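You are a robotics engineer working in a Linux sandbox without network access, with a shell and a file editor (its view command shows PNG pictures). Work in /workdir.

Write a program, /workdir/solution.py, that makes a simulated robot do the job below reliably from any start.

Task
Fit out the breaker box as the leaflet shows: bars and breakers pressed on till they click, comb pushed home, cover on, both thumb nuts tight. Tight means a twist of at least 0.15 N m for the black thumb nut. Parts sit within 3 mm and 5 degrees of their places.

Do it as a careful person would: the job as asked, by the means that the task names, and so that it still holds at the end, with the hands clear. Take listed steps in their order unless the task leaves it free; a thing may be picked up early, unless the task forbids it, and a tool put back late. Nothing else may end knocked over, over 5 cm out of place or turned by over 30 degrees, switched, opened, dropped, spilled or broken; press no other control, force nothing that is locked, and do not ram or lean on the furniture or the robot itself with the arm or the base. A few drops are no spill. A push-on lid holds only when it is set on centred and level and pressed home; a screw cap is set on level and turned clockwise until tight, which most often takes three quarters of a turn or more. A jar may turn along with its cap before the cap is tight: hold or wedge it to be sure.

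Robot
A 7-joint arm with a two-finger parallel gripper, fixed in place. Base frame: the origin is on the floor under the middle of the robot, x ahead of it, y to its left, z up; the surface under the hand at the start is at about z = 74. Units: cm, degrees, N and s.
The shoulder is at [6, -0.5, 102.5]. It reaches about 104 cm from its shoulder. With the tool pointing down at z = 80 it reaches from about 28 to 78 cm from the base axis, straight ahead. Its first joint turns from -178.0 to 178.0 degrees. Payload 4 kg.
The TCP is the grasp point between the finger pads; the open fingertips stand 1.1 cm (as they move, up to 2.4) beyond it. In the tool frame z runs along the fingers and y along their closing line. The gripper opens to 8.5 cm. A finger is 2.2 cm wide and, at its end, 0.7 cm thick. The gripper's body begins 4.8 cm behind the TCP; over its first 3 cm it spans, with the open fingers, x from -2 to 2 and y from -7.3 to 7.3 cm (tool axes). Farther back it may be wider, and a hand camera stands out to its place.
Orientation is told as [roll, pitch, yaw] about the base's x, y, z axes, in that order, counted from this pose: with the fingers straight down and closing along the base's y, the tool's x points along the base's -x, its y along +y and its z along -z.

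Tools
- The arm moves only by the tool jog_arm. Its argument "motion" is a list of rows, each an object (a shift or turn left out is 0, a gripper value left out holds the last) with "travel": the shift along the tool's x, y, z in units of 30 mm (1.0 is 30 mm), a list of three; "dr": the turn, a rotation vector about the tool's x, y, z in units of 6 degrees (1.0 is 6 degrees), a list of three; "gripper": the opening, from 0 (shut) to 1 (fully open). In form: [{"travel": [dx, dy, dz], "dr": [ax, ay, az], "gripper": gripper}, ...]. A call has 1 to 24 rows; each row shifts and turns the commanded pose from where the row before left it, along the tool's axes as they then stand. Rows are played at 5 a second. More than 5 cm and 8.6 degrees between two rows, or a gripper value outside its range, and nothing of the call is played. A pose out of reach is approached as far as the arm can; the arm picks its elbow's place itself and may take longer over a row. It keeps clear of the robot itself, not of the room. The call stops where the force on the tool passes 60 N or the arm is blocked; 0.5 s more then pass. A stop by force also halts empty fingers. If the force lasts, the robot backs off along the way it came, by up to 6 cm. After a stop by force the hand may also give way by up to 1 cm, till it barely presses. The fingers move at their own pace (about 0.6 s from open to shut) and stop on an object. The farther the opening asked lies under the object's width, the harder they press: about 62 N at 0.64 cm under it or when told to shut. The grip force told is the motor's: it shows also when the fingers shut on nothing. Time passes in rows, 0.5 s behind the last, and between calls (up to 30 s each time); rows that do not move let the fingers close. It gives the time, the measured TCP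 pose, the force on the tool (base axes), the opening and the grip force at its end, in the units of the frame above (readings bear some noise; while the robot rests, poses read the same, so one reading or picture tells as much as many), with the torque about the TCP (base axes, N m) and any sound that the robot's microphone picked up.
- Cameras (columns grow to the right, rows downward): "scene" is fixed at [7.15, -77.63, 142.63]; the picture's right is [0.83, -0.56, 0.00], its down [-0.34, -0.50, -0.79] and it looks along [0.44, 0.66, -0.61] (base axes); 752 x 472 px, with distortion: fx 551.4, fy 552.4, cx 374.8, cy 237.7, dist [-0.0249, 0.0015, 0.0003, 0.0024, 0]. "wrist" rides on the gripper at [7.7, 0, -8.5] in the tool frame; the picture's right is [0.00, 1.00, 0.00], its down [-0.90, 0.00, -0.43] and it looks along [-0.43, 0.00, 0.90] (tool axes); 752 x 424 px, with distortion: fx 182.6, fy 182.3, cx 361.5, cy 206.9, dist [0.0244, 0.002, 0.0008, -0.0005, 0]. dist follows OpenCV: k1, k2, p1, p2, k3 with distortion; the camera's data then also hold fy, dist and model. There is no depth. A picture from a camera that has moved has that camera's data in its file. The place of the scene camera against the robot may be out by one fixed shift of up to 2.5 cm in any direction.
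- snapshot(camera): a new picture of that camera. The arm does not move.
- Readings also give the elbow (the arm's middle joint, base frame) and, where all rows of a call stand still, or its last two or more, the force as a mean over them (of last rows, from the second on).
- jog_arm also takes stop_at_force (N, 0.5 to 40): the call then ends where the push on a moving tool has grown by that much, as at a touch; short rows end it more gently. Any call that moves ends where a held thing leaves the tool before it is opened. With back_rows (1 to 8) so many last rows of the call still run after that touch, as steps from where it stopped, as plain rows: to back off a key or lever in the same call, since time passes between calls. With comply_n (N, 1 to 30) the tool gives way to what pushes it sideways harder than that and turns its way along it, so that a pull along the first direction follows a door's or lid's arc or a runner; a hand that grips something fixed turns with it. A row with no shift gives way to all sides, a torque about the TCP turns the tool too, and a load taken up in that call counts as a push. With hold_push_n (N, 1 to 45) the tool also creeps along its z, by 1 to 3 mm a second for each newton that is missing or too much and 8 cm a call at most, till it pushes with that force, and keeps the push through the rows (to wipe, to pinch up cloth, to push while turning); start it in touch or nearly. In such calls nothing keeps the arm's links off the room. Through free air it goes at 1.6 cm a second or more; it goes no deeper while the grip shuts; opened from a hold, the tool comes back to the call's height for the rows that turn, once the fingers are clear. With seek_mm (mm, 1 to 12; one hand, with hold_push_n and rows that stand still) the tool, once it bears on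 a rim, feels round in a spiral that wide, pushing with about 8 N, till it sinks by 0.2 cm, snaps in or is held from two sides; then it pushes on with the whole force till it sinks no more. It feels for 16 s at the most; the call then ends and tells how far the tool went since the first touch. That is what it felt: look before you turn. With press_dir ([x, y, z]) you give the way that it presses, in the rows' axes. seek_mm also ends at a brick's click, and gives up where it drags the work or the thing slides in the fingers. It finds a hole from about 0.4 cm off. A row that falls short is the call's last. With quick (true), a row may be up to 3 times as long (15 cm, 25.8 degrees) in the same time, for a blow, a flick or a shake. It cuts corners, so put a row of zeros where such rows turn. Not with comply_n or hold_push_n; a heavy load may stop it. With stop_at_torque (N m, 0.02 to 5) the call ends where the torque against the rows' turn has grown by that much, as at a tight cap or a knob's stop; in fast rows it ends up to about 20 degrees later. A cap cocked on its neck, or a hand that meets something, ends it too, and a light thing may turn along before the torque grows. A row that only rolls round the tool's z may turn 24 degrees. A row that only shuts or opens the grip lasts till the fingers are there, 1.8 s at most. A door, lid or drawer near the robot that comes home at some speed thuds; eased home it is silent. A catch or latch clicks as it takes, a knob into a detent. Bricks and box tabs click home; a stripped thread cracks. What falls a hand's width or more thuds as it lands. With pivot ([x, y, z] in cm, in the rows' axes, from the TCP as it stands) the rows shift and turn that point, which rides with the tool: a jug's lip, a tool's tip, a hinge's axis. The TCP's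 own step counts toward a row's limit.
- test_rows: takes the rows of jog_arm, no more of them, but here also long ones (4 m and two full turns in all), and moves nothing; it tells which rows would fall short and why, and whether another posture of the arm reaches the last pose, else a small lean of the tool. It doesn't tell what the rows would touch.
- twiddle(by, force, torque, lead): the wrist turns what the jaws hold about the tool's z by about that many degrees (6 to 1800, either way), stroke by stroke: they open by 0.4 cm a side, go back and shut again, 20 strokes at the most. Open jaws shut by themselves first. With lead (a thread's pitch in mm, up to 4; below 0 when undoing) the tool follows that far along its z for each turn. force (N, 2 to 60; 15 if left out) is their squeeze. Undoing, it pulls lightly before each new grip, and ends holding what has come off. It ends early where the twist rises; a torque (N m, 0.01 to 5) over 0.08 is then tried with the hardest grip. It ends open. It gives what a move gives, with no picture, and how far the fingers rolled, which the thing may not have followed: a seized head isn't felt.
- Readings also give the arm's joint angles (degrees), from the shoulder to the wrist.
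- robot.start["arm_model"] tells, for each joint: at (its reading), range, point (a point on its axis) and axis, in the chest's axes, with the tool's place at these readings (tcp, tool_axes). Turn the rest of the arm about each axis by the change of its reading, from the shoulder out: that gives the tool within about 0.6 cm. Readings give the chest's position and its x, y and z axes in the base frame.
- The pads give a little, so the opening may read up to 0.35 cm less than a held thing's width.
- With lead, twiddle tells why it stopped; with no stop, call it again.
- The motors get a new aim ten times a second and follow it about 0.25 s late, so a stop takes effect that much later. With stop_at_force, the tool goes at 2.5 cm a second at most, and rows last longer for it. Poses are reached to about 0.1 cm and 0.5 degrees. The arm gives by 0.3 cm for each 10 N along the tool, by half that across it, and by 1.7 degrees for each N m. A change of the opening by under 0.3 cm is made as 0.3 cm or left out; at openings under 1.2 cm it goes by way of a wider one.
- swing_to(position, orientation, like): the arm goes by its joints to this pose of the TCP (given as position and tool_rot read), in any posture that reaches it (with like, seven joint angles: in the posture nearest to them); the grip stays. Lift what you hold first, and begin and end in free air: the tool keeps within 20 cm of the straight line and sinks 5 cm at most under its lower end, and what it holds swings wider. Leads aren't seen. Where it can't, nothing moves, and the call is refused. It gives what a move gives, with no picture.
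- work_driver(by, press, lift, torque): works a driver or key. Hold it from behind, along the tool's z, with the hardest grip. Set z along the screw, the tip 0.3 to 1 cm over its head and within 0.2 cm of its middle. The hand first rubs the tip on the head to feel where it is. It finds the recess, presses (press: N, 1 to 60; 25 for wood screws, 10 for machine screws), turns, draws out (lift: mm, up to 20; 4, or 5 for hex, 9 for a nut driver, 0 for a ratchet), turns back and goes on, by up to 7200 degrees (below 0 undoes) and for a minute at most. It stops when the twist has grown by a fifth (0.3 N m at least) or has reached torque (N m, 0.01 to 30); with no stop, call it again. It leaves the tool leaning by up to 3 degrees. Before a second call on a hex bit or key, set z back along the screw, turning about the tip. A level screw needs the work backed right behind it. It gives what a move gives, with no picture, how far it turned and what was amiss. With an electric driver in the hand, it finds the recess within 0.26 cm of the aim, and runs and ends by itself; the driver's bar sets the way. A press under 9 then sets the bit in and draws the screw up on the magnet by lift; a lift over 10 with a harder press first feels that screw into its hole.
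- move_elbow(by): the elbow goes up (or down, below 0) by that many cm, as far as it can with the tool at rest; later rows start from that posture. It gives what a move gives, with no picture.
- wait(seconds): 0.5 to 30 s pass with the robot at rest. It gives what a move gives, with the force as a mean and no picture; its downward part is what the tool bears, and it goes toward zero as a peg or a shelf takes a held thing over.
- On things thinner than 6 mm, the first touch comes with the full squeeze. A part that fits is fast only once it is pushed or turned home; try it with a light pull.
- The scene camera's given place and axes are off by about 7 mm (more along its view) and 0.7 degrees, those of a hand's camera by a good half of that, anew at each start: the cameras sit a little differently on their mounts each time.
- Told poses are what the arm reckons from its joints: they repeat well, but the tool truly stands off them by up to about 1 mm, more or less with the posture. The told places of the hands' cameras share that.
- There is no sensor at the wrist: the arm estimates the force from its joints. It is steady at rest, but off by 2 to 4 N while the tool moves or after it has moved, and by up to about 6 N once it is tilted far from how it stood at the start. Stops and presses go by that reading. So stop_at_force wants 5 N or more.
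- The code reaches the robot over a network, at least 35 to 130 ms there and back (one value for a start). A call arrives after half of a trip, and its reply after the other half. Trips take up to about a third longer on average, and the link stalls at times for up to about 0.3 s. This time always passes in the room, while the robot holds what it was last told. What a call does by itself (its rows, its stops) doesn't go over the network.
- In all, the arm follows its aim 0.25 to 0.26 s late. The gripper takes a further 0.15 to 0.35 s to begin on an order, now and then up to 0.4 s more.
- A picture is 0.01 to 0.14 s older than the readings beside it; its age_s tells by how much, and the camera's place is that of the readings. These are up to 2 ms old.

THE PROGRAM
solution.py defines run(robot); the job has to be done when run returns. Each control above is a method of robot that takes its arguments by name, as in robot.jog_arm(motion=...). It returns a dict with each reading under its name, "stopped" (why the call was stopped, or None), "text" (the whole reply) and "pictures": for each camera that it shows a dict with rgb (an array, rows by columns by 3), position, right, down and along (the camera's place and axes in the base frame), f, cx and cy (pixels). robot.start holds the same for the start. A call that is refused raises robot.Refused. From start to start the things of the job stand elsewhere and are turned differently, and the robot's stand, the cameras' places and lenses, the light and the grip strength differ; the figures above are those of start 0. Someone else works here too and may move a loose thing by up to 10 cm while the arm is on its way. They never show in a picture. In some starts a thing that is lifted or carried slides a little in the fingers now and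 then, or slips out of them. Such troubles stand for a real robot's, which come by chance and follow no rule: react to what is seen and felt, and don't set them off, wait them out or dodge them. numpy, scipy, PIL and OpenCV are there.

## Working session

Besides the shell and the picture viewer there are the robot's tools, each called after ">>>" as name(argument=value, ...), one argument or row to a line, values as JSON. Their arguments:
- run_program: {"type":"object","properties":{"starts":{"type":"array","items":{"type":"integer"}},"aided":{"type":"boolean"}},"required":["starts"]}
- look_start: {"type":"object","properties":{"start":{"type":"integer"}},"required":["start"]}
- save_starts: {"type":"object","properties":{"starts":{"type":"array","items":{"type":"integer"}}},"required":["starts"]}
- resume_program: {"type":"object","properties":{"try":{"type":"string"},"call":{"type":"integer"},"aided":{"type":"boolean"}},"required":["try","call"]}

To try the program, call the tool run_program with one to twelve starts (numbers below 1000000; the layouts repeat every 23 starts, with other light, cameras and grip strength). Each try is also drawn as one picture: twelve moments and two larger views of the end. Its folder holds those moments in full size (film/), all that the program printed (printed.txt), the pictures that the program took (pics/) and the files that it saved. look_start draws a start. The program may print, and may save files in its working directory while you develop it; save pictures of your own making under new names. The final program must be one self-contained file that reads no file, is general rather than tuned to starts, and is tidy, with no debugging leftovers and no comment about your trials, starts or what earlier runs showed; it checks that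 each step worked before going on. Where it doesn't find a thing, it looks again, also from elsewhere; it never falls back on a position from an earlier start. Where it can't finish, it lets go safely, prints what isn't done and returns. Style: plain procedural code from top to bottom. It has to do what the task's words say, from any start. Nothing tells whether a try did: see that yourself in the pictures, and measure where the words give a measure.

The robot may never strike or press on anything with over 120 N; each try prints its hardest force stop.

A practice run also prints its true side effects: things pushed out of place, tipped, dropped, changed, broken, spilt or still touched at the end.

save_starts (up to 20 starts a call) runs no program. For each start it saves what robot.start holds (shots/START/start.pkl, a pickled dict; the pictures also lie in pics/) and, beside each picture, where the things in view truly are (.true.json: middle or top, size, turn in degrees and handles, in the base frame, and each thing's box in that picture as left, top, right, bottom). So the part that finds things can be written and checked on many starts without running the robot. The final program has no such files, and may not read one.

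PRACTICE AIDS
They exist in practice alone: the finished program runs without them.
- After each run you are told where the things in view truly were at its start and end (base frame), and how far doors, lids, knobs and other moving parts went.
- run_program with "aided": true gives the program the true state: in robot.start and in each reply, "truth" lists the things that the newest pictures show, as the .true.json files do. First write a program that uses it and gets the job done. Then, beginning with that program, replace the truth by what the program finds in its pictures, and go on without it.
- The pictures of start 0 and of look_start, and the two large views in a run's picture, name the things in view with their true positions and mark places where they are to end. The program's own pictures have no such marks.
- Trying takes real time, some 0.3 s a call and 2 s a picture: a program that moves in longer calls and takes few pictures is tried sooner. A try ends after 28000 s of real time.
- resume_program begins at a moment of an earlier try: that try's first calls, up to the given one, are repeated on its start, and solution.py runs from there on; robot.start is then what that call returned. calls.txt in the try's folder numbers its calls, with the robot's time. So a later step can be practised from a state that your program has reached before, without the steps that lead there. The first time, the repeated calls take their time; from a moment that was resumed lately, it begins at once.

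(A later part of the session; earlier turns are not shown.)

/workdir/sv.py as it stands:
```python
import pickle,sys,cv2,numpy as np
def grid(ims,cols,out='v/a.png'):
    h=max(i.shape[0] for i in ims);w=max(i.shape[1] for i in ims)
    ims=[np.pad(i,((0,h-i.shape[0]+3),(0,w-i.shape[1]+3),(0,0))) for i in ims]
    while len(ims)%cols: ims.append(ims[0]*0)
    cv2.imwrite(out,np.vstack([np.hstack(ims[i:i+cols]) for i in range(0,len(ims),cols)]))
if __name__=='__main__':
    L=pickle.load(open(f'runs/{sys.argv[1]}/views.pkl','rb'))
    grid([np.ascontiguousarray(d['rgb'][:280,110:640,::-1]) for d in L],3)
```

```bash
cd /workdir && cat src/30_vision.py src/32_fit.py src/50_look.py
```

```text
# ---------------------------------------------------------------- pictures and model fitting

def project(view, points):
    """Pixels of points in the base frame."""
    local = apply(inverse(view['told'] @ world['mount']), points)
    depth = np.maximum(local[..., 2], 0.5)
    x, y = np.clip(local[..., 0] / depth, -4, 4), np.clip(local[..., 1] / depth, -4, 4)
    fx, fy, cx, cy, k1, k2, p1, p2 = view['lens']
    r2 = x * x + y * y
    gain = 1 + k1 * r2 + k2 * r2 * r2
    return np.stack([(x * gain + 2 * p1 * x * y + p2 * (r2 + 2 * x * x)) * fx + cx,
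                     (y * gain + p1 * (r2 + 2 * y * y) + 2 * p2 * x * y) * fy + cy], -1)


def eye(view):
    return (view['told'] @ world['mount'])[:3, 3]


def sample(image, pixels):
    """Values of an image at pixels of any shape; zero outside."""
    flat = pixels.reshape(-1, 2).astype(np.float32)
    grid = np.pad(flat, ((0, 1024 - len(flat) % 1024), (0, 0))).reshape(-1, 1024, 2)
    values = cv2.remap(image, grid, None, cv2.INTER_LINEAR)
    return values.reshape((-1,) + image.shape[2:])[:len(flat)].reshape(pixels.shape[:-1] + image.shape[2:])


def make_view(picture):
    """A picture of the hand camera with the gripper masked out."""
    axes = Rotation.from_matrix(np.column_stack([picture['right'], picture['down'], picture['along']])).as_matrix()
    view = {'told': frame(picture['position'], axes), 'rgb': picture['rgb'],
            'lens': (picture['f'], picture['fy'], picture['cx'], picture['cy'], *picture['dist'][:4])}
    view['free'] = np.zeros(view['rgb'].shape[:2], np.float32)
    view['free'][4:int(picture['cy'] + 0.54 * picture['fy']), 4:-4] = 1
    mask_out(view, hand_solids(world['width'])[:10], world['tcp'])
    balance(view)
    return view


def mask_out(view, solids, pose):
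    hidden = np.zeros(view['free'].shape, np.uint8)
    for box in apply(pose, corners(solids)):
        cv2.fillConvexPoly(hidden, cv2.convexHull(np.round(project(view, box)).astype(np.int32)), 1)
    view['free'] *= 1 - cv2.dilate(hidden, np.ones((7, 7)))


def balance(view):
    """Sets a view's colours relative to the table's, which takes out the exposure and the colour cast."""
    rgb = view['rgb'].astype(np.float32)
    pixels = project(view, table_grid((world['front'], -60), (world['foot'], 60))[::3, ::3])
    colours = sample(rgb, pixels[sample(view['free'], pixels) > 0.99])
    colours = colours[(colours.mean(1) > 45) & (colours.max(1) < 240)]
    if len(colours) > 40:
        blueness = colours[:, 2] / (colours[:, 0] + 5)
        world['table colour'] = np.median(colours[blueness >= np.percentile(blueness, 75)], 0)
    view['image'] = rgb / world['table colour']


def cast(origin, rays, bodies):
    """What the rays meet first: distance in ray lengths, body, paint and the face's normal."""
    depth = np.full(len(rays), np.inf)
    owner = np.full(len(rays), -1)
    paint = np.full(len(rays), TABLE)
    normal = np.tile(Z, (len(rays), 1))
    length = np.linalg.norm(rays, axis=1)
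    for index, (solids, pose) in enumerate(bodies):
        low, high = solids[:, 0:6:2], solids[:, 1:6:2]
        middle = apply(pose, (low.min(0) + high.max(0)) / 2) - origin
        radius = np.linalg.norm(high.max(0) - low.min(0)) / 2
        near = np.flatnonzero(middle @ middle - (rays @ middle / length) ** 2 < radius ** 2)
        if not len(near):
            continue
        start = apply(inverse(pose), origin)
        way = (rays[near] @ pose[:3, :3] + 1e-9)[:, None]
        a, b = (low - start) / way, (high - start) / way
        enter, leave = np.minimum(a, b), np.maximum(a, b)
        for k in np.flatnonzero(solids[:, 7]):
            off, flat = start[:2] - (low[k, :2] + high[k, :2]) / 2, way[:, 0, :2]
            square, dot = (flat ** 2).sum(1), flat @ off
            root = dot ** 2 - square * (off @ off - ((high[k, 0] - low[k, 0]) / 2) ** 2)
            half = np.where(root > 0, np.sqrt(np.abs(root)), -1e6)
            enter[:, k, :2], leave[:, k, :2] = ((-dot - half) / square)[:, None], ((-dot + half) / square)[:, None]
        hit = enter.max(2)
        hit = np.where((hit < leave.min(2)) & (hit > 0), hit, np.inf)
        first = hit.argmin(1)
        won = np.flatnonzero(hit[np.arange(len(near)), first] < depth[near])
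        rows, first = near[won], first[won]
        depth[rows], owner[rows], paint[rows] = hit[won, first], index, solids[first, 6]
        normal[rows] = pose[:3, :3].T[enter[won, first].argmax(1)]
    normal *= -np.sign((normal * rays).sum(1, keepdims=True))
    return depth, owner, paint, normal


def outline(solids, viewpoint, spacing):
    """Points along the edges of the solids, and the edges' directions."""
    points, ways = [], []
    for solid in solids[solids[:, 6] < LIGHT_PRINT]:
        low, high = solid[0:6:2], solid[1:6:2]
        levels = (low[2], high[2]) if high[2] - low[2] > 0.05 else (high[2],)
        lines = []
        if solid[7]:
            middle, radius = (low + high) / 2 * [1, 1, 0], (high[0] - low[0]) / 2
            angles = np.linspace(0, 2 * np.pi, max(8, int(2 * np.pi * radius / spacing)), endpoint=False)
            ring = np.stack([np.cos(angles), np.sin(angles), 0 * angles], 1)
            for z in levels:
                points.append(middle + radius * ring + z * Z)
                ways.append(np.cross(Z, ring))
            toward = (viewpoint - middle) * [1, 1, 0]
            if np.linalg.norm(toward) > 1.5 * radius:
                spread = np.degrees(np.arccos(radius / np.linalg.norm(toward)))
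                lines = [(middle + turn(Z, s) @ unit(toward) * radius + low[2] * Z, 2) for s in (spread, -spread)]
        else:
            lines += [((low[0], y, z), 0) for y in (low[1], high[1]) for z in levels]
            lines += [((x, low[1], z), 1) for x in (low[0], high[0]) for z in levels]
            lines += [((x, y, low[2]), 2) for x in (low[0], high[0]) for y in (low[1], high[1])]
        for start, axis in lines:
            size = high[axis] - low[axis]
            if size > 0.3:
                count = max(1, int(size / spacing))
                points.append(start + np.outer((np.arange(count) + 0.5) * size / count, np.eye(3)[axis]))
                ways.append(np.tile(np.eye(3)[axis], (count, 1)))
    return np.vstack(points), np.vstack(ways)


def expected_edges(view, solids, pose, others):
    """The edges of a body that a picture should show, each with the contrast it should have."""
    origin = eye(view)
    spacing = max(0.2, np.linalg.norm(origin - pose[:3, 3]) / 55)
    local, ways = outline(solids, apply(inverse(pose), origin), spacing)
    points, ways = apply(pose, local), ways @ pose[:3, :3].T
    pixels = project(view, points)
    along = project(view, points + 0.01 * ways) - pixels
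    keep = (sample(view['free'], pixels) > 0.99) & (np.linalg.norm(along, axis=1) * spacing > 0.008)
    points, ways, pixels, along = points[keep], ways[keep], pixels[keep], along[keep]
    across = unit(along)[:, ::-1] * [1, -1]
    side = unit(np.cross(ways, points - origin))
    rate = ((project(view, points + 0.01 * side) - pixels) * across).sum(1) * 100
    offsets = np.array([-1.8, -0.05, 0.05, 1.8])[:, None, None] * (side / rate[:, None])
    rays = points - origin + offsets
    depth, owner, paint, normal = cast(origin, rays.reshape(-1, 3), [(solids, pose)] + others)
    depth, owner, paint, normal = depth.reshape(4, -1), owner.reshape(4, -1), paint.reshape(4, -1), normal.reshape(4, -1, 3)
    depth = np.where(owner < 0, np.abs((TABLE_Z - origin[2]) / rays[..., 2]), depth)
    shade = PAINTS[paint] * (0.75 + 0.25 * normal[..., 2:])
    alike = [(paint[i] == paint[i + 1]) & ((normal[i] * normal[i + 1]).sum(1) > 0.9) for i in range(3)]
    seen = (np.abs(np.minimum(depth[1], depth[2]) - 1) < 0.004) & ((owner[1] == 0) | (owner[2] == 0))
    step = np.maximum(depth[1], depth[2]) > 1.03
    keep = seen & (~alike[1] | step) & alike[0] & alike[2]
    # Shadows blur the edges in hollow corners and those against the table.
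    hollow = (1 / depth[0] + 1 / depth[3] > 2.002) & ~step
    clearness = np.where(hollow, 0.3, np.where((paint[1] == TABLE) | (paint[2] == TABLE), 0.6, 1))
    return {'points': points[keep], 'pixels': pixels[keep], 'across': across[keep], 'clearness': clearness[keep],
            'contrast': (shade[2] - shade[1])[keep], 'same': (paint[1] == paint[2])[keep]}


def find_edges(view, edges, reach):
    """How far across each expected edge the picture has one, and how strong that is."""
    offsets = np.arange(-reach - 1.5, reach + 1.6, 0.5)
    across, rows = edges['across'], np.arange(len(edges['across']))
    line = edges['pixels'][:, None] + offsets[None, :, None] * across[:, None]
    along = (across[:, ::-1] * [1, -1])[:, None]
    profile = sum(sample(view['image'], line + k * along) for k in (-1, 0, 1)) / 3
    level = profile.mean((1, 2), keepdims=True) + 0.02
    profile = (profile / level) ** 1.5 * level / 1.5 / (0.35 + 0.8 * level)
    slope = (profile[:, 4:] - profile[:, :-4]) * 0.5 + (profile[:, 3:-1] - profile[:, 1:-3])
    offsets = offsets[3:-3]
    signed = (slope * unit(edges['contrast'])[:, None]).sum(2)
    sure = (np.linalg.norm(edges['contrast'], axis=1) > 0.6) & ~edges['same']
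    response = np.where(sure[:, None], signed, np.linalg.norm(slope, axis=2))
    left, middle, right = response[:, :-2], response[:, 1:-1], response[:, 2:]
    peaks = np.sqrt(np.where((middle >= left) & (middle > right), np.maximum(middle, 0), 0))
    centre = np.zeros(len(rows))
    if reach > 3:
        # All edges first vote for one common shift of the picture.
        shifts = np.mgrid[-reach:reach + 0.1, -reach:reach + 0.1].reshape(2, -1)
        shifts = across @ shifts[:, np.linalg.norm(shifts, axis=0) <= reach - 1]
        votes = peaks @ np.exp(-0.5 * ((offsets[:, None] - offsets) / 1.2) ** 2)
        centre = shifts[:, votes[rows[:, None], np.round((shifts - offsets[0]) * 2).astype(int)].sum(0).argmax()]
    best = (peaks * np.exp(-0.5 * ((offsets - centre[:, None]) / min(reach, 3)) ** 2)).argmax(1)
    left, middle, right = left[rows, best], middle[rows, best], right[rows, best]
    fine = np.clip(0.25 * (right - left) / np.maximum(2 * middle - left - right, 1e-6), -0.25, 0.25)
    return offsets[best] + fine, peaks[rows, best] ** 2

def bodies_but(*names):
    return [(SOLIDS[name], pose) for name, pose in world['poses'].items() if name not in names]


def edge_equations(view, name, pose, reach):
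    """Misfits of a thing's edges in a picture, their weights, and how they change with its pose and the camera's."""
    edges = expected_edges(view, SOLIDS[name], pose, bodies_but(name))
    if not len(edges['points']):
        return np.zeros(0), np.zeros(0), np.zeros(0), np.zeros((0, 12))
    misfit, strength = find_edges(view, edges, reach)
    points = edges['points']
    gradient = ((project(view, points[:, None] + 0.01 * np.eye(3)) - edges['pixels'][:, None])
                * edges['across'][:, None]).sum(2) * 100
    rates = []
    for sign, axes in ((1, pose), (-1, view['told'] @ world['mount'])):
        along = sign * gradient @ axes[:3, :3]
        rates += [along, np.radians(np.cross(apply(inverse(axes), points), along))]
    plainness = np.clip(np.linalg.norm(edges['contrast'], axis=1), 0.4, 1) * edges['clearness']
    return misfit, np.clip(strength / 0.5, 0, 1) * (strength > 0.08), plainness, np.hstack(rates)


def fit(poses, views, reaches, slack=ON_TABLE, axes=np.eye(3), calibrate=False):
    """Refines poses by the edges in the views. slack: how far shifts and turns about the given axes may go."""
    poses, size = dict(poses), 6 * len(poses) + 6
    prior, gone = np.zeros((size, size)), np.zeros(size)
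    for k, pose in enumerate(poses.values()):
        own = np.kron(np.eye(2), axes.T @ pose[:3, :3]) / np.array(slack)[:, None]
        prior[6 * k:6 * k + 6, 6 * k:6 * k + 6] = own.T @ own
    prior[-6:, -6:] = np.diag(np.array([0.25] * 3 + [0.4] * 3) ** -2.0) * (1 if calibrate else 1e12)
    for reach in reaches:
        misfits, weights, rates = [], [], []
        for k, (name, pose) in enumerate(poses.items()):
            for view in views:
                misfit, weight, plainness, rate = edge_equations(view, name, pose, reach)
                wide = np.zeros((len(rate), size))
                wide[:, 6 * k:6 * k + 6], wide[:, -6:] = rate[:, :6], rate[:, 6:]
                misfits.append(misfit), weights.append(weight * np.sqrt(plainness)), rates.append(wide)
        misfit, weight, rate = np.concatenate(misfits), np.concatenate(weights), np.vstack(rates)
        step = np.zeros(size)
        for softness in (1, 0.6, 0.4, 0.3, 0.3):
            trust = weight / (1 + ((misfit - rate @ step) / (softness * reach)) ** 2)
            step = np.linalg.solve((rate.T * trust) @ rate + prior, (rate.T * trust) @ misfit - prior @ gone)
        gone += step
        poses = {name: pose @ nudge(step[6 * k:6 * k + 6]) for k, (name, pose) in enumerate(poses.items())}
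        world['mount'] = world['mount'] @ nudge(step[-6:])
    return poses


def support(name, pose, views):
    """The share of a thing's expected edges that the views show, and the number of those edges."""
    misfit, weight, plainness = (np.concatenate(part) for part in zip(
        *[edge_equations(view, name, pose, 2)[:3] for view in views]))
    return (plainness * np.minimum(2 * weight, 1) * np.exp(-0.5 * misfit ** 2)).sum() / (plainness.sum() + 2), len(misfit)


def refine(name, pose, views, enough):
    """A thing's pose, support and count of edges: where it is thought to be, unless it fits clearly better nearby."""
    held = name == world['held']
    axes = world['tcp'][:3, :3] if held else np.eye(3)
    first = fit({name: pose}, views, (4, 3, 2, 2), FIRM_IN_HAND if held else ON_TABLE, axes)[name]
    options = [(first, *support(name, first, views))]
    shifts = 0.45 * (np.mgrid[-1:2, 0:1, 0:4] if held else np.mgrid[-1:2, -1:2, 0:1]).reshape(3, -1).T
    for degrees in (0, 8, -8):
        if max(option[1] for option in options) > enough:
            break
        for shift in shifts:
            start = frame(pose[:3, 3] + axes @ shift, turn(axes[:, 1 if held else 2], degrees) @ pose[:3, :3])
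            other = fit({name: start}, views, (4, 3, 2, 2), LOOSE_IN_HAND if held else ON_TABLE, axes)[name]
            quality, edges = support(name, other, views)
            if quality > max(options[0][1] + 0.08, 0.4) and edges > 0.7 * options[0][2]:
                options.append((other, quality, edges))
    return max(options, key=lambda option: option[1])


# ---------------------------------------------------------------- looking

def take_view():
    take_readings(world['robot'].wait(seconds=0.5))
    return make_view(world['robot'].snapshot(camera='wrist')['pictures']['wrist'])


def view_from(x, y, height, yaw=180, lean=0):
    """A view with the camera about this high over x, y."""
    rotation = turn(Y, -lean) @ turn(Z, yaw) @ DOWN
    travel(in_the_clear(frame([x, y, TABLE_Z + height] - rotation @ CAMERA, rotation), bulk()))
    view = take_view()
    if world['held']:
        mask_out(view, SOLIDS[world['held']], world['poses'][world['held']])
    return view


def scan(ys, height):
    """Views along the strip of table in front of the stands."""
    ys = sorted(ys, reverse=bool(world['tcp'][1, 3] > np.mean(ys)))
    return [view_from(world['foot'] - 14, y, height, lean=13) for y in ys]


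def identify(views, low, high, least):
    """Takes each lost thing that the views show well enough between y = low and high."""
    for name in [name for name in EASIEST_FIRST if name in world['lost']]:
        quality, pose = find(name, views, np.array([world['front'], low]), np.array([world['foot'], high]))
        if quality >= least:
            world['poses'][name] = pose
            world['lost'].remove(name)


def search():
    """Finds the lost things: near where they were, and then all along the table from several places."""
    places = [middle_of(name, world['poses'].pop(name))[1] for name in world['lost'] if name in world['poses']]
    if places:
        low, high = min(places), max(places)
        identify(scan(np.linspace(low - 8, high + 8, 3 + int((high - low) / 12)), 29), low - 15, high + 15, 0.42)
    for first, height, least in ((-44, 29, 0.42), (-51, 25, 0.4), (-48, 33, 0.33)):
        if world['lost']:
            identify(scan(np.arange(first, 58, 15.5), height), -64, 64, least)
    if world['lost']:
        raise Stuck('not found: ' + ', '.join(world['lost']))


def calibrate(high, close):
    """Finds how the camera truly sits on the hand, from views of the base; True if they then all agree."""
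    results = []
    for shift in sorted(np.mgrid[-1:2, -1:2, 0:1].reshape(3, -1).T, key=np.linalg.norm):
        world['mount'] = frame(0.8 * shift)
        poses = fit(world['poses'], high, (8, 4, 2))
        for reaches in ((12, 8, 4), (6, 3, 2, 2)):
            poses = fit(poses, high + close, reaches, calibrate=True)
        results.append((min(support('base', poses['base'], [view])[0] for view in close), world['mount'], poses))
        if results[-1][0] > 0.7:
            break
    agreement, world['mount'], world['poses'] = max(results, key=lambda result: result[0])
    return agreement > 0.55


def survey():
    """Finds the table's free strip, the base, the camera's place and all the parts."""
    unwind()
    for _ in range(3):
        high = [view_from(59, y, 44, lean=15) for y in sorted((-30, 0, 30), reverse=bool(world['tcp'][1, 3] > 0))]
        world['front'], world['foot'] = find_strip(high)
        for view in high:
            balance(view)
        world.update({'poses': {}, 'lost': ['base']})
        identify(high, -50, 50, 0.3)
        search()
        x, world['middle stand'] = world['poses']['base'][:2, 3]
        close = [view_from(min(x, world['foot'] - 13), world['middle stand'], height, yaw)
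                 for yaw, height in ((90, 31), (90, 21), (270, 21), (270, 31))]
        if calibrate(high, close):
            break
    world['lost'] = list(SEATS)
    search()


def look(*names):
    """Refines the poses of the held thing, the named ones and those nearby.

    Returns False if one was not where it had been; it has then been searched for.
    """
    view, poses, held = take_view(), world['poses'], world['held']
    if held:
        poses[held] = refine(held, poses[held], [view], 0.78)[0]
        world['in hand'] = inverse(world['tcp']) @ poses[held]
    for name, pose in list(poses.items()):
        if name != held and (name in names or np.hypot(*(pose - world['tcp'])[:2, 3]) < 18):
            fitted, quality, edges = refine(name, pose, [view], 0.45 if name not in names else 0.55 if name == 'base' else 0.7)
            least = (0.42 if name in names else 0.25 * (edges > 60)) * 0.6 ** world['doubts'].get(name, 0)
            if quality < least:
                world['lost'].append(name)
                world['doubts'][name] = world['doubts'].get(name, 0) + 1
            elif name in names or quality > 0.6 and edges > 60:
                poses[name] = fitted
    if not world['lost']:
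        return True
    search()
    return False
```

```bash
cd /workdir && cat src/34_find.py src/60_plan.py
```

```text
# ---------------------------------------------------------------- finding things

def tones(colours):
    """Colours on a scale where differences in brightness and in hue count about alike."""
    logs = np.log(colours + 0.15)
    return np.stack([logs.mean(-1), 1.5 * (logs[..., 0] - logs[..., 1]), 1.5 * (logs[..., 2] - logs[..., 1])], -1)


def table_grid(low, high):
    xs, ys = np.arange(low[0], high[0], CELL), np.arange(low[1], high[1], CELL)
    return np.stack(np.meshgrid(xs, ys, [TABLE_Z], indexing='ij'), -1)[:, :, 0]


def top_view(views, grid):
    """The tones at a grid of points, each mostly from the pictures that look straightest down on it."""
    total, weights = 1e-16 * np.ones(3), 1e-16
    for view in views:
        pixels, rays = project(view, grid), eye(view) - grid
        weight = (sample(view['free'], pixels) * rays[..., 2] ** 4 / (rays ** 2).sum(-1) ** 4)[..., None]
        total, weights = total + weight * sample(view['image'], pixels), weights + weight
    return tones(total / weights).astype(np.float32)


def from_above(name, pose, points):
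    """The points moved up or down onto a thing or the table, and the paints there."""
    origin = np.array([0, 0, TABLE_Z + 1e4])
    depth, owner, paint, _ = cast(origin, points * [1, 1, 0] - 1e4 * Z, [(SOLIDS[name], pose)])
    return np.c_[points[:, :2], TABLE_Z + np.round(1e4 * (1 - np.where(owner == 0, depth, 1)), 1)], paint


def template(name, rotation):
    """A resting thing from above: points with their tones, and pairs of points across edges with their contrasts."""
    pose = resting(name, rotation)
    wanted = tones(PAINTS * np.where(np.arange(len(PAINTS)) == TABLE, 0.75, 1)[:, None]).astype(np.float32)
    draw = np.random.default_rng(0)
    half = apply(pose, corners(SOLIDS[name]).reshape(-1, 3))[:, :2].max(0) + 0.9
    points, paint = from_above(name, pose, table_grid(-half, half).reshape(-1, 3))
    if name != 'base':
        points[paint == TABLE, 2] = np.percentile(points[paint != TABLE, 2], 70, method='nearest')
    share = np.bincount(paint)[paint] ** -0.3
    shaded = ('grey' in name or 'black' in name) and rotation[2, 2] > 0.9   # hardly stands out from its own shadow
    share *= (paint != TABLE) | (not shaded)
    chosen = draw.choice(len(points), 120, p=share / share.sum())
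    edge, ways = outline(SOLIDS[name], np.zeros(3), 0.2)
    edge, across = apply(pose, edge), np.cross(ways @ rotation.T, Z)
    (one, first), (other, second) = (from_above(name, pose, edge + s * across) for s in (0.3, -0.3))
    one[:, 2] = other[:, 2] = np.maximum(one[:, 2], other[:, 2])
    contrast = wanted[first] - wanted[second]
    plain = (np.abs(one[:, 2] - edge[:, 2]) < 0.1) & (np.linalg.norm(contrast, axis=1) > 0.2)
    plain &= (first != TABLE) & (second != TABLE) | (not shaded)
    pairs = draw.choice(np.flatnonzero(plain), 100)
    return np.vstack([points[chosen], one[pairs], other[pairs]]), wanted[paint[chosen]], unit(contrast[pairs])


def resemblance(seen, wanted):
    """1 where rows of tones equal those wanted but for their brightness, 0 for bare table."""
    light = seen[..., 0].mean(-1), wanted[:, 0].mean()
    count = len(wanted)
    both = seen.reshape(seen.shape[:-2] + (-1,)) @ wanted.ravel() - count * light[0] * light[1]
    power = np.einsum('...ij,...ij', seen, seen) + (wanted ** 2).sum() - count * (light[0] ** 2 + light[1] ** 2)
    return 2 * both / power - 0.4 * np.maximum(np.abs(light[0] - light[1]) - 0.25, 0)


def candidates(name, rest, views, low, high):
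    """Poses between low and high where the colours suit a thing that rests this way, with scores, the best first."""
    radius = np.linalg.norm(np.ptp(corners(SOLIDS[name]), axis=(0, 1))) / 2
    rim, stride = int((radius + 2) / CELL), 3 if radius > 9 else 2
    cells = table_grid(low - rim * CELL, high + rim * CELL)
    columns = cells.shape[1]
    spots = np.arange(cells.size // 3).reshape(cells.shape[:2])[rim:-rim:stride, rim:-rim:stride].ravel()
    cells = cells.reshape(-1, 3)
    taken = np.zeros(len(cells), bool)
    for solids, pose in bodies_but(name):
        local, box = apply(inverse(pose), cells + 0.5 * Z), corners(solids).reshape(-1, 3)
        taken |= ((local > box.min(0)) & (local < box.max(0))).all(1)
    box = apply(resting(name, rest), corners(SOLIDS[name]).reshape(-1, 3))
    footprint = np.mgrid[-1:2, -1:2, 0:1].reshape(3, -1).T * (box.max(0) - 0.6)
    points, wanted, contrast = template(name, rest)
    levels, layer = np.unique(points[:, 2], return_inverse=True)
    maps = np.concatenate([top_view(views, cells + (z - TABLE_Z) * Z) for z in levels])
    around = (np.arange(-1, 2)[:, None] * columns + np.arange(-1, 2)).ravel()
    found = []
    for yaw in range(0, 1 if 'nut' in name else 360, 5 if radius > 9 else 10):
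        offsets, under = (np.round(where @ turn(Z, yaw).T / CELL).astype(int) @ [columns, 1, 0] for where in (points, footprint))
        offsets += layer * len(cells)
        free = spots[~taken[spots[:, None] + under].any(1)]
        if not len(free):
            continue
        rough = resemblance(maps.take(free[:, None] + offsets[:40], 0), wanted[:40])
        best = np.unique(free[np.argsort(rough)[-90:], None] + around)
        area, one, other = np.split(maps.take(best[:, None] + offsets, 0), (len(wanted), -len(contrast)), 1)
        steps = np.einsum('nij,ij->ni', one - other, contrast)
        scores = 0.4 * resemblance(area, wanted) + 0.6 * (steps / (np.abs(steps) + 0.12)).mean(1)
        found += [(scores[k], yaw, cells[best[k], :2]) for k in np.argsort(scores)[-200:]]
    distinct = []
    for score, yaw, spot in sorted(found, key=lambda entry: -entry[0])[:4000]:
        if len(distinct) < 8 and all(np.hypot(*(spot - other[2])) > 0.15 * radius + 0.5
                                     or abs(wrap(yaw - other[1])) > 25 for other in distinct):
            distinct.append((score, yaw, spot))
    return [(score, resting(name, turn(Z, yaw) @ rest, *spot)) for score, yaw, spot in distinct]


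def nearest_views(views, point, count):
    return sorted(views, key=lambda view: np.linalg.norm(eye(view) - point) + 99 * (1 - sample(view['free'], project(view, point))))[:count]


def right_way_round(name, pose, views):
    """The pose or its half turn: whichever has the lever, the teeth or the label where the views show it."""
    if name == 'base' or 'bar' in name or 'nut' in name:
        return pose
    both = [pose, pose @ frame(rotation=turn(Z, 180))]
    if pose[2, 2] < 0.9:
        return max(both, key=lambda pose: support(name, pose, views)[0])
    solids = SOLIDS[name]
    marks = solids[1:2] if name == 'cover' else solids[1:] if name == 'comb' else solids[7:8]
    spread = np.mgrid[0.15:0.9:0.1, 0.15:0.9:0.1, 1:2].reshape(3, -1).T[:, None]
    points = (marks[:, 0:6:2] + spread * (marks[:, 1:6:2] - marks[:, 0:6:2])).reshape(-1, 3)
    contrast = tones(PAINTS[int(marks[0, 6])]) - tones(PAINTS[TABLE if name == 'comb' else int(solids[0, 6])])
    return max(both, key=lambda pose: top_view(views, apply(pose, points)).mean(0) @ contrast)


def find(name, views, low, high):
    """Searches the views for a thing on the table between low and high; returns its support and its pose."""
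    results = []
    for kind, rest in enumerate(RESTS[name]):
        for rank, (score, pose) in enumerate(candidates(name, rest, views, low, high)):
            score -= 0.22 * (kind > (0 if name == 'comb' or 'breaker' in name else 1 if 'bar' in name else 2))
            if results and max(result[0] for result in results) > score + (0.5 if rank else 0.85):
                break
            near = nearest_views(views, pose[:3, 3], 3)
            pose = fit({name: pose}, near, (5, 3, 2))[name]
            results.append((score + support(name, pose, near)[0], pose))
    if not results:
        return 0.0, None
    pose = max(results, key=lambda result: result[0])[1]
    near = nearest_views(views, pose[:3, 3], 3)
    pose = refine(name, pose, near, 0.65)[0]
    pose = fit({name: right_way_round(name, pose, near[:2])}, near, (2, 2))[name]
    return support(name, pose, near)[0], pose


def find_strip(views):
    """The x of the table's front edge and of the foot of the leaflet stands."""
    grid = table_grid((28, -55), (95, 55))
    seen = top_view(views, grid)
    shown = sum(sample(view['free'], project(view, grid)) for view in views) > 0
    step = (seen[3:] - seen[:-3]) * (shown[3:] & shown[:-3])[..., None]
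    warmer = step[..., 1] - step[..., 2]
    xs = grid[:-3, 0, 0] + 1.5 * CELL
    front = xs[np.clip(step[..., 0] - warmer, -0.6, 0.6).mean(1).argmax()]
    foot = np.clip(step[..., 0] + warmer, -0.2, 0.2).mean(1) * (xs > front + 18)
    return front, xs[np.argmax(foot > 0.75 * foot.max())]


# ---------------------------------------------------------------- planning grasps

def grip_faces(name):
    """Where the pads may hold a thing: closing axis, box, leans about that axis and shifts along x."""
    slight, steep = [0, 15, -15, 25, -25], [35, 40, 45, 50, 55]
    if 'bar' in name:
        all_round = [quarter + lean for quarter in (0, 90, 180, 270) for lean in slight + steep]
        return [(1, block(-2.8, 2.8, -0.7, 0.7, 0.55, 1.4), slight, [0]),
                (0, block(-2.8, 2.8, -0.7, 0.7, 0, 1.4), all_round, [0]),
                (2, block(-2.8, 2.8, -0.7, 0.7, 0, 2.2), [side + lean for side in (0, 180) for lean in slight + [40, -40]], [0])]
    if 'nut' in name:
        return [(1, block(-1.24, 1.24, -1.24, 1.24, 0.1, 1.4), slight, [0])]
    if name == 'comb':
        return [(1, block(-5.5, 5.5, -0.64, 0.64, 0.55, 1.6), slight, [0, 2.5, -2.5])]
    if name == 'cover':
        return [(1, block(-4.45, 4.45, 3.15, 4.55, 4.3, 5.5), slight + [8, -8], [0, 1.5, -1.5, 3, -3])]
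    if name == 'base':
        return [(1, block(-8.2, 8.2, -1.75, 1.75, 0.8, 1.4), slight, [0])]
    half = MODELS[name][0, 1]
    nose = block(-half, half, -2.25, 2.25, 4.5, 6.4)
    sideways = [side * lean for side in (1, -1) for lean in steep + [65, 75, 90]]
    return [(1, nose, slight + sideways, [0.35 * (half < 1)]), (0, block(-half, half, -2.25, 2.25, 4.9, 6.4), slight, [0])]


def grasps(name):
    """The tool's poses in a thing's frame, each with the width held and with what it costs to mount the thing so."""
    found = []
    for axis, box, leans, shifts in grip_faces(name):
        low, high, closing = np.array(box[0:6:2]), np.array(box[1:6:2]), np.eye(3)[axis]
        width = high[axis] - low[axis]
        for lean in leans:
            way = turn(closing, lean) @ (-Y if axis == 2 else -Z)
            side = np.sign(way) * (np.abs(way) > 0.5) * (high - low < 4)
            if axis == 1:
                side[2] = -1
            margin = 0.15 if abs(lean) < 30 else 0.22
            tip = (low + high) / 2 + side * ((high - low) / 2 - margin - 1.1 * np.sqrt(np.abs(1 - way ** 2)))
            for shift in shifts:
                mounting = 0 if lean == 0 and axis == 1 else np.inf
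                if name in ('comb', 'cover'):
                    mounting = 0.3 * abs(lean) + abs(shift)
                position = tip + shift * X * (side[0] == 0) - fingertip(width) * way
                for sign in (1, -1):
                    tool = frame(position, np.column_stack([np.cross(sign * closing, way), sign * closing, way]))
                    found += [{'tool': frame(rotation=turn(Z, spin)) @ tool, 'width': width, 'mounting': mounting}
                              for spin in range(0, 180 if 'nut' in name else 1, 30)]
    return found


def askew(hold, pose, degrees):
    """The grasp of a thing at a pose, picked up with the hand tipped so that one finger is lower than the other."""
    tip = fingertip(hold['width'])
    room = apply(pose @ hold['tool'], [(-1.1, 0, tip), (1.1, 0, tip)])[:, 2].min() - TABLE_Z - 0.1
    tool = hold['tool'] @ frame(min(0, max(room, 0) - (hold['width'] / 2 + 1.3) * np.sin(np.radians(abs(degrees)))) * Z)
    return dict(hold, tool=tool, pick=tool @ frame(tip * Z, turn(X, degrees)) @ frame(-tip * Z))


def map_cells(points):
    return np.clip(10 * points[..., 0], 0, 1199).astype(np.int32), np.clip(10 * points[..., 1] + 900, 0, 1799).astype(np.int32)


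def height_maps(*ignored):
    """The heights of the table and the things in cells of 1 mm, with the things widened by a narrow and a wide margin."""
    heights = np.full((1200, 1800), TABLE_Z, np.float32)
    heights[:int(10 * world['front']) + 5] -= 4
    boxes = [box for solids, pose in bodies_but(*ignored) for box in apply(pose, corners(solids))]
    for box in sorted(boxes, key=lambda box: box[:, 2].max()):
        cv2.fillConvexPoly(heights, cv2.convexHull(np.column_stack(map_cells(box)[::-1])), box[:, 2].max())
    return [cv2.dilate(heights, np.ones((size, size))) for size in (3, 11)]


def hold_costs(tools, holds, maps, lift=TRAVEL_Z - TABLE_Z, collision=np.inf):
    """How awkward it is to come down into tool poses, of which each row has one for each grasp."""
    tilt, roll = tilt_of(tools), np.abs(roll_of(tools))
    reach = np.minimum(spare_reach(tools), spare_reach(frame(lift * Z) @ tools))
    costs = tilt / 15 + np.maximum(roll - 110, 0) / 12 + 15 * (roll > 155) + 1.5 * np.maximum(4 - reach, 0)
    costs[(tilt > 57) | (np.abs(tools[..., 2, 1]) > 0.3) | (reach < 0.6)] = np.inf
    for width in {hold['width'] for hold in holds}:
        shut, wide = hand_solids(width), hand_solids(min(width + 1.2, 8.5))
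        fingers, body = surface(np.vstack([shut[:10], wide[:10]]), 0.75), surface(wide[10:], 1.5)
        for k in [k for k, hold in enumerate(holds) if hold['width'] == width]:
            for stride in (13, 1):
                rows = np.flatnonzero(np.isfinite(costs[:, k]))
                turned = tools[rows, k].astype(np.float32).transpose(0, 2, 1)
                near, far = (points[::stride].astype(np.float32) @ turned[:, :3, :3] + turned[:, 3:, :3] for points in (fingers, body))
                tight, loose, bulky = ((points[..., 2] - heights[map_cells(points)]).min(1, initial=9)
                                       for points, heights in ((near, maps[0]), (near, maps[1]), (far, maps[1])))
                gap = np.minimum(stand_gap(near).min(1, initial=9), stand_gap(far).min(1, initial=9))
                costs[rows, k] += np.where((tight < 0.03) | (bulky < 0.4) | (gap < 0.3), collision, 0)
                if stride == 1:
                    costs[rows, k] += 5 * (loose < 0.03) + 3 * np.maximum(1.4 - np.minimum(bulky, gap), 0)
    return costs


def free_places(name, rests, maps):
    """A sample of the poses where the thing could rest on the table with room round it."""
    draw = np.random.default_rng(world['plans'])
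    spots = np.mgrid[world['front'] + 2:world['foot']:1.5, -56:56:1.5, 0:1].reshape(3, -1).T
    places = []
    for rotation in [turn(Z, yaw) @ rest for rest in rests for yaw in range(0, 360, 15)]:
        box = corners(MODELS[name]).reshape(-1, 3)
        low, high = box.min(0) - 0.8, box.max(0) + 0.8
        pose = resting(name, rotation)
        rim = apply(pose, surface(np.array([block(*np.c_[low, high].ravel())]), 1.2))
        rim = rim[rim[:, 2] < rim[:, 2].min() + 0.1] * [1, 1, 0]
        free = spots[(maps[1][map_cells(spots[:, None] + rim)] == TABLE_Z).all(1) & (spots[:, 0] + rim[:, 0].max() < world['foot'])]
        places += [shifted(pose, spot) for spot in draw.permutation(free)[:60 // len(rests)]]
    return np.array(places).reshape(-1, 4, 4)


def seats(name):
    """The thing's seat in the base's frame, in each turn that leaves it looking the same."""
    step = 30 if 'nut' in name else 180 if 'bar' in name else 360
    return [frame(SEATS[name], turn(Z, spin)) for spin in range(0, 360, step)]


def plan(name, ignored=(), away_from=None):
    """The next move of a thing: a grasp, and either its seat or a place on the table to take it anew.

    With away_from, the move that puts it out of the way of that other thing. None if there is no way.
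    """
    world['plans'] += 1
    pose, holds, maps = world['poses'][name], grasps(name), height_maps(name, *ignored)
    tools = np.array([hold['tool'] for hold in holds])
    # A light, thin thing may be taken with the fingers askew: it turns to them as they shut.
    picks = [[askew(hold, pose, degrees) for hold in holds] for degrees in (0, 13, -13)]
    here = hold_costs(pose @ np.array([[hold['pick'] for hold in row] for row in picks]), holds, maps)
    here[1:] += [7 if hold['width'] < 2.6 and name != 'cover' else np.inf for hold in holds]
    for missed in world['missed']:
        here += [[8 * np.allclose(hold['pick'], missed, atol=0.05) for hold in row] for row in picks]
    holds, here = [picks[row][k] for k, row in enumerate(here.argmin(0))], here.min(0)
    goals = np.array([world['poses']['base'] @ seat for seat in seats(name)])
    ends = hold_costs(goals[:, None] @ tools, holds, maps, TRAVEL_Z - goals[0, 2, 3], 0) + [hold['mounting'] for hold in holds]
    ends -= min(ends.min(), 99)
    places, stage = np.zeros((0, 4, 4)), np.zeros((0, len(holds)))
    if away_from is not None or (here + ends).min() > 6:
        places = free_places(name, RESTS[name][:1 if name in ('comb', 'cover') else 3], maps)
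        stage = 1.5 * hold_costs(places[:, None] @ tools, holds, maps)
    distance = np.linalg.norm(places[:, :2, 3] - pose[:2, 3], axis=1)
    rest = np.full(len(places), np.inf)
    for _ in range(3):
        onward = np.minimum(ends.min(0), (stage + rest[:, None]).min(0, initial=np.inf))
        rest = 10 + (stage + onward).min(1)
    if away_from is not None:
        ends += np.inf
        gap = np.linalg.norm(places[:, :2, 3] - middle_of(away_from, world['poses'][away_from])[:2], axis=1)
        rest += np.where(gap < (22 if away_from == 'base' else 14), np.inf, -0.3 * np.minimum(gap, 30))
    totals = here + np.vstack([ends, stage + (rest + 0.03 * distance)[:, None]])
    targets = np.concatenate([goals, places])
    for _ in range(15):
        row, k = np.unravel_index(totals.argmin(), totals.shape)
        pick = pose @ holds[k]['pick']
        if not np.isfinite(totals[row, k]):
            break
        if not within_reach(pick):
            totals[:, k] = np.inf
        elif not within_reach(pick, targets[row] @ tools[k]):
            totals[np.abs(targets[:, :3, :3] - targets[row, :3, :3]).max((1, 2)) < 0.3, k] = np.inf
        else:
            return dict(holds[k], name=name, place=targets[row], seat=seats(name)[row] if row < len(goals) else None)
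    return None


def plan_with_room(name):
    """The thing's next move or, where it is hemmed in, the move of a neighbour that makes room."""
    move_now = plan(name)
    middle = middle_of(name, world['poses'][name])
    loose = sorted((other for other in world['poses'] if other not in (name, 'base', 'cover')),
                   key=lambda other: np.hypot(*(middle_of(other, world['poses'][other]) - middle)[:2]))
    for group in [[other] for other in loose[:3]] + [loose[:2], loose[:4], loose]:
        if not move_now and group and plan(name, ignored=group):
            move_now = next(filter(None, (plan(other, away_from=name) for other in group)), None)
    if not move_now:
        raise Stuck('no way to take the ' + name)
    return move_now
```

```bash
cd /workdir && cat dev_log.py build.py lk.py dv.py ed.py; ls runs/025_start21 runs/025_start21/* | head -40
```

```text
# ======== development logging (never part of the final file)
import pickle as _pk, time as _time, traceback as _tb
_L = open('log.txt', 'w'); _J = open('joints.txt', 'w'); _S = {'calls': 0, 't': 0, 'pics': 0, 'looks': [], 'truth': [], 'states': {}}
def _log(*a): print(f"{_S['calls']:4d} {_S['t']:5.0f}", *a, file=_L, flush=True)
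def _r(v, n=2): return ' '.join(f"{x:.{n}f}" for x in np.ravel(v))
def _six(p): return _r(p[:3, 3]) + ' /' + _r(twist(p[:3, :3]), 1)
class _Robot:
    def __init__(s, r): s.r = r; s.start = r.start; s.Refused = r.Refused
    def __getattr__(s, k):
        def call(**kw):
            rep = getattr(s.r, k)(**kw); _S['calls'] += 1; _S['t'] = rep.get('time_s', _S['t'])
            if 'joint angles' in rep: _print(_S['calls'], k, len(kw.get('motion', [])), _S['t'], rep['position'], rep['tool_rot'], rep['joint angles'], rep['force'], rep['grip_width'], file=_J, flush=True)
            if k == 'snapshot': _S['pics'] += 1; _S['truth'] = rep.get('truth', []); _S['pic'] = rep['pictures']['wrist']
            if k == 'twiddle': _log('twiddle', kw, rep['stopped'], rep.get('fingers rolled'), rep.get('strokes'), rep['position'], rep['tool_rot'], rep['ft_torque'])
            if k == 'test_rows' and 'would fall short' in rep: _log('short', len(kw['motion']), str(rep['would fall short'])[:150])
            if k == 'jog_arm' and (rep['stopped'] and 'changed by as much' not in rep['stopped'] or any('out of reach' in q for q in rep)): _log('STOP', rep['stopped'], [(q, rep[q]) for q in rep if 'out of reach' in q], rep['position'], rep['joint angles'], rep['force'])
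            if rep.get('heard'): _log('heard', rep['heard'], 'F', rep['force'])
            return rep
        return call
_TN = {'base': 'base', 'cover': 'cover', 'comb': 'comb', 'blue bar': 'blue', 'green bar': 'green', 'main switch': 'red', 'earth leakage unit': 'leak', 'white breaker': 'white', 'black breaker': 'black b'}
def _true(name, pose):
    key = _TN.get(name) or ('nut' if 'nut' in name else 'grey'); c = middle_of(name, pose) if name != 'base' else apply(pose, [0, 0, 3.8])
    ts = [t for t in _S['truth'] if key in t['name']]
    if not ts: return ''
    t = min(ts, key=lambda t: np.linalg.norm(c - t['centre']))
    return f"err[{_r(c - t['centre'])}" + (f" {wrap(2 * (heading(pose[:3, 0]) - t['yaw'])) / 2:.0f}" if 'nut' not in name and abs(pose[2, 0]) < .5 else '') + ']'
def _wrap(name, after, before=None):
    f = globals()[name]
    def g(*a, **k):
        b = before(*a, **k) if before else None
        out = f(*a, **k); after(out, b, *a, **k); return out
    globals()[name] = g
def _state(): return {k: (dict(v) if isinstance(v, dict) else list(v) if isinstance(v, list) else v) for k, v in world.items() if k != 'robot'}
def _view_after(view, b):
    _S['looks'].append(dict(world=_state(), base=SOLIDS['base'], pic={k: v for k, v in _S['pic'].items() if k != 'rgb'}, png=cv2.imencode('.webp', _S['pic']['rgb'][:320], [cv2.IMWRITE_WEBP_QUALITY, 101])[1], truth=_S['truth'], call=_S['calls'], asked=_S.pop('asked', None))); _S['view'] = view
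_wrap('take_view', _view_after)
def _look_before(*names): _S['asked'] = names; return len(_S['looks'])
def _look_after(ok, i, *names):
    old = _S['looks'][i]['world']; out = []
    if ok:
        for n in ([old['held']] if old['held'] else []) + list(names):
            d = inverse(old['tcp']) @ world['poses'][n] @ inverse(old['poses'][n]) @ old['tcp']; p = inverse(old['poses'][n]) @ world['poses'][n]
            q, e = support(n, world['poses'][n], [_S['view']]); out.append(f"{n}{'*' if n == old['held'] else ''} q{q:.2f}/{e} d[{_six(p)}] {_true(n, world['poses'][n])}")
    _log(f'look#{i}', ok, ' | '.join(out))
_wrap('look', _look_after, _look_before)
_wrap('find', lambda out, b, name, *a: _log('find', name, f'q{out[0]:.2f}', _r(middle_of(name, out[1]), 1) + ' up ' + _r(out[1][2, :3], 0) + f' yaw {heading(out[1][:3, 0]):.0f}' if out[1] is not None else ''))
_wrap('search', lambda *a: None, lambda: world['lost'] and _log('SEARCH', world['lost']))
_wrap('unwind', lambda *a: _log('unwind', world['joints']))
_wrap('survey', lambda *a: _log('survey', _r([world['front'], world['foot']], 1), 'mount', _six(world['mount'])))
_wrap('lower', lambda out, b, pose, force=7: _log(f'lower {out:.2f} F', _r(world['force'], 0), 'xy', _r((world['tcp'] - pose)[:2, 3])))
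_wrap('rub', lambda *a: _log('rub z', _r(world['tcp'][2, 3] - a[1]), 'F', _r(world['force'], 0)), lambda o: world['tcp'][2, 3])
_wrap('press_till_click', lambda out, b, w: _log('press', out, 'sank', _r(b - world['tcp'][2, 3]), 'F', _r(world['force'], 0), 'at', _six(inverse(world['poses']['base']) @ world['poses'][world['held']]) if world['held'] else ''), lambda w: world['tcp'][2, 3])
_wrap('set_fingers', lambda out, b, w: w == 0 and _log('shut', world['width']))
def _grip_before(s):
    a = world['poses'][s['name']] @ s['pick']; b = s['place'] @ s['tool'] if 'place' in s else a
    _log(f"GRIP {s['name']} w{s['width']:.1f} at {_r(a[:3, 3], 0)} t{tilt_of(a):.0f} r{roll_of(a):.0f} > {'seat' if s.get('seat') is not None else _r(b[:3, 3], 0)} t{tilt_of(b):.0f} r{roll_of(b):.0f}")
_wrap('grip', lambda *a: None, _grip_before)
def _part_before(name): _S['states'][name] = (_S['calls'], _state(), SOLIDS['base']); _log('=====', name)
_wrap('fit_part', lambda *a: None, _part_before)
_print = print
def print(*a, **k):
    if 'file' in k: return _print(*a, **k)
    _log('PRINT', *a); _print(*a)
_run = run
def run(robot):
    global survey, SEATS
    t0 = _time.time()
    try:
        if _RESUME:
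            def survey():
                aim = _RESUME[1]['aim']; world.update(_RESUME[1]); SOLIDS['base'] = _RESUME[2]; _S['calls'] = _RESUME[0]
            part = fit_part
            globals()['fit_part'] = lambda name: part(name) if name in world['poses'] else None
        if _UNTIL:
            part2 = fit_part; names = list(SEATS)
            globals()['fit_part'] = lambda name: part2(name) if names.index(name) <= names.index(_UNTIL) else None
        _run(_Robot(robot))
    except Exception:
        _log(_tb.format_exc()); _print(_tb.format_exc()[-400:])
    finally:
        _log('END real', round(_time.time() - t0), 'cpu', round(_time.process_time()))
        _pk.dump({'looks': _S['looks'], 'states': _S['states']}, open('looks.pkl', 'wb'))
"""build.py [final] [until=NAME] [resume=RUN:NAME]"""
import sys,glob,pickle,base64,zlib
a=dict((x.split('=')+[''])[:2] for x in sys.argv[1:])
s=''.join(open(f).read() for f in sorted(glob.glob('src/*.py')))
if 'final' not in a:
    s+=open('dev_log.py').read()+f"_UNTIL = {a.get('until')!r}\n_RESUME = None\n"
    if 'resume' in a:
        r,n=a['resume'].split(':'); st=pickle.load(open(f'runs/{r}/looks.pkl','rb'))['states'][n]; print('resume at call',st[0])
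        s+=f"import base64 as _b, zlib as _z\n_RESUME = _pk.loads(_z.decompress(_b.b64decode({base64.b64encode(zlib.compress(pickle.dumps(st)))!r})))\n"
open('solution.py','w').write(s); compile(s,'solution.py','exec')
"""lk.py run:idx[:name] ... -> v/a.png : picture with the expected edges before | after follow"""
from dv import *
ims=[]; cache={}
for a in sys.argv[1:]:
    if a.startswith('k='): K=float(a[2:]); continue
    if a.startswith('c='): C=int(a[2:]); continue
    run,i,*n=a.split(':'); L=cache.get(run) or cache.setdefault(run,load(run)); l=L[int(i)]; v=enter(l)
    n=n[0] if n else world['held'] or l['asked'][0]
    if n=='all': ims.append(np.ascontiguousarray(v['rgb'][:320,:,::-1])); continue
    n=[k for k in world['poses'] if n in k][0]
    p0=world['poses'][n]; p,q,e=refine(n,p0,[v],.78); print(a,n,'q0 %.2f/%d'%support(n,p0,[v]),f'q {q:.2f}/{e}',six(inverse(p0)@p))
    ims+= [show(v,n,p0,globals().get('K',4),14),show(v,n,p,globals().get('K',4),14)]
grid(ims,globals().get('C',4))
import pickle,glob,sys,time
from sv import grid
for f in sorted(glob.glob('src/[1-8]*.py')): exec(compile(open(f).read(),f,'exec'))
world.update(missed=[],mount=np.eye(4),poses={},front=36,foot=84,held=None,plans=0,links=(42.07,31.44,30.95),shoulder=np.array([6,0,102.47]),width=8.5)
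def mk(s):
    world['tcp']=s['tcp']; world['width']=s['width']; return make_view(s)
TN={'base':'base','cover':'cover','comb':'comb','blue':'blue bar','green':'green bar','red':'main switch','leak':'earth leakage unit','white':'white breaker','black b':'black breaker','grey':'grey breaker','nut':'nut'}
def truth(L):
    T={}
    for t in {(t['name'],tuple(t['centre'])):t for d in L for t in d['truth']}.values():
        for k,n in TN.items():
            if k in t['name']:
                if n in('grey breaker','nut'): n=('second ' if 'first '+n in T else 'first ')+n
                T[n]=t; break
    return T
centre=middle_of
def show(v,n,p,k=4,pad=8):
    e=expected_edges(v,SOLIDS[n],p,bodies_but(n))
    if not len(e['pixels']): return np.zeros((9,9,3),np.uint8)
    off,st=find_edges(v,e,2); lo=np.maximum(e['pixels'].min(0).astype(int)-pad,0); hi=e['pixels'].max(0).astype(int)+pad
    im=cv2.resize(np.ascontiguousarray(v['rgb'][lo[1]:hi[1],lo[0]:hi[0],::-1]),None,fx=k,fy=k,interpolation=cv2.INTER_CUBIC)
    im=cv2.LUT(im,(255*(np.arange(256)/255)**0.7).astype(np.uint8))
    for q,o,s in zip(e['pixels'],off,st): cv2.circle(im,tuple(np.round((q-lo+.5)*k-.5).astype(int)),1,(0,255,0) if s>.1 and abs(o)<.8 else (0,0,255) if s>.1 else (255,0,255),-1)
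    return im
def load(run):
    L=pickle.load(open(f'runs/{run}/looks.pkl','rb'))['looks']
    for l in L:
        im=np.zeros((424,752,3),np.uint8); im[:320]=cv2.imdecode(l['png'],1); l['pic']['rgb']=im
    return L
def enter(l):
    world.update({k:(dict(v) if isinstance(v,dict) else list(v) if isinstance(v,list) else v) for k,v in l['world'].items()}); SOLIDS['base']=np.vstack([MODELS['base']]+[MODELS[n]+np.r_[np.repeat(SEATS[n],2),0,0] for n in SEATS if len(l['base'])>24 and n not in world['poses'] and n not in world['lost']])
    return make_view(l['pic'])
def r_(v,n=2): return ' '.join(f"{x:.{n}f}" for x in np.ravel(v))
def six(p): return r_(p[:3,3])+' /'+r_(twist(p[:3,:3]),2)
def sub(f,a,b):
    s=open('src/'+f if f[0].isdigit() else f).read(); assert s.count(a)==1,(f,a,s.count(a)); open('src/'+f if f[0].isdigit() else f,'w').write(s.replace(a,b))
runs/025_start21/calls.txt
runs/025_start21/film.png
runs/025_start21/joints.txt
runs/025_start21/log.txt
runs/025_start21/looks.pkl
runs/025_start21/printed.txt
runs/025_start21/solution.py

runs/025_start21:
calls.txt
film
film.png
joints.txt
log.txt
looks.pkl
pics
printed.txt
solution.py

runs/025_start21/film:
00_0s.png
01_46s.png
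02_90s.png
03_135s.png
04_191s.png
05_274s.png
06_381s.png
07_534s.png
08_733s.png
09_897s.png
10_1098s.png
11_1241s.png

runs/025_start21/pics:
000_scene.json
000_scene.png
000_wrist.json
000_wrist.png
006_wrist.json
006_wrist.png
```

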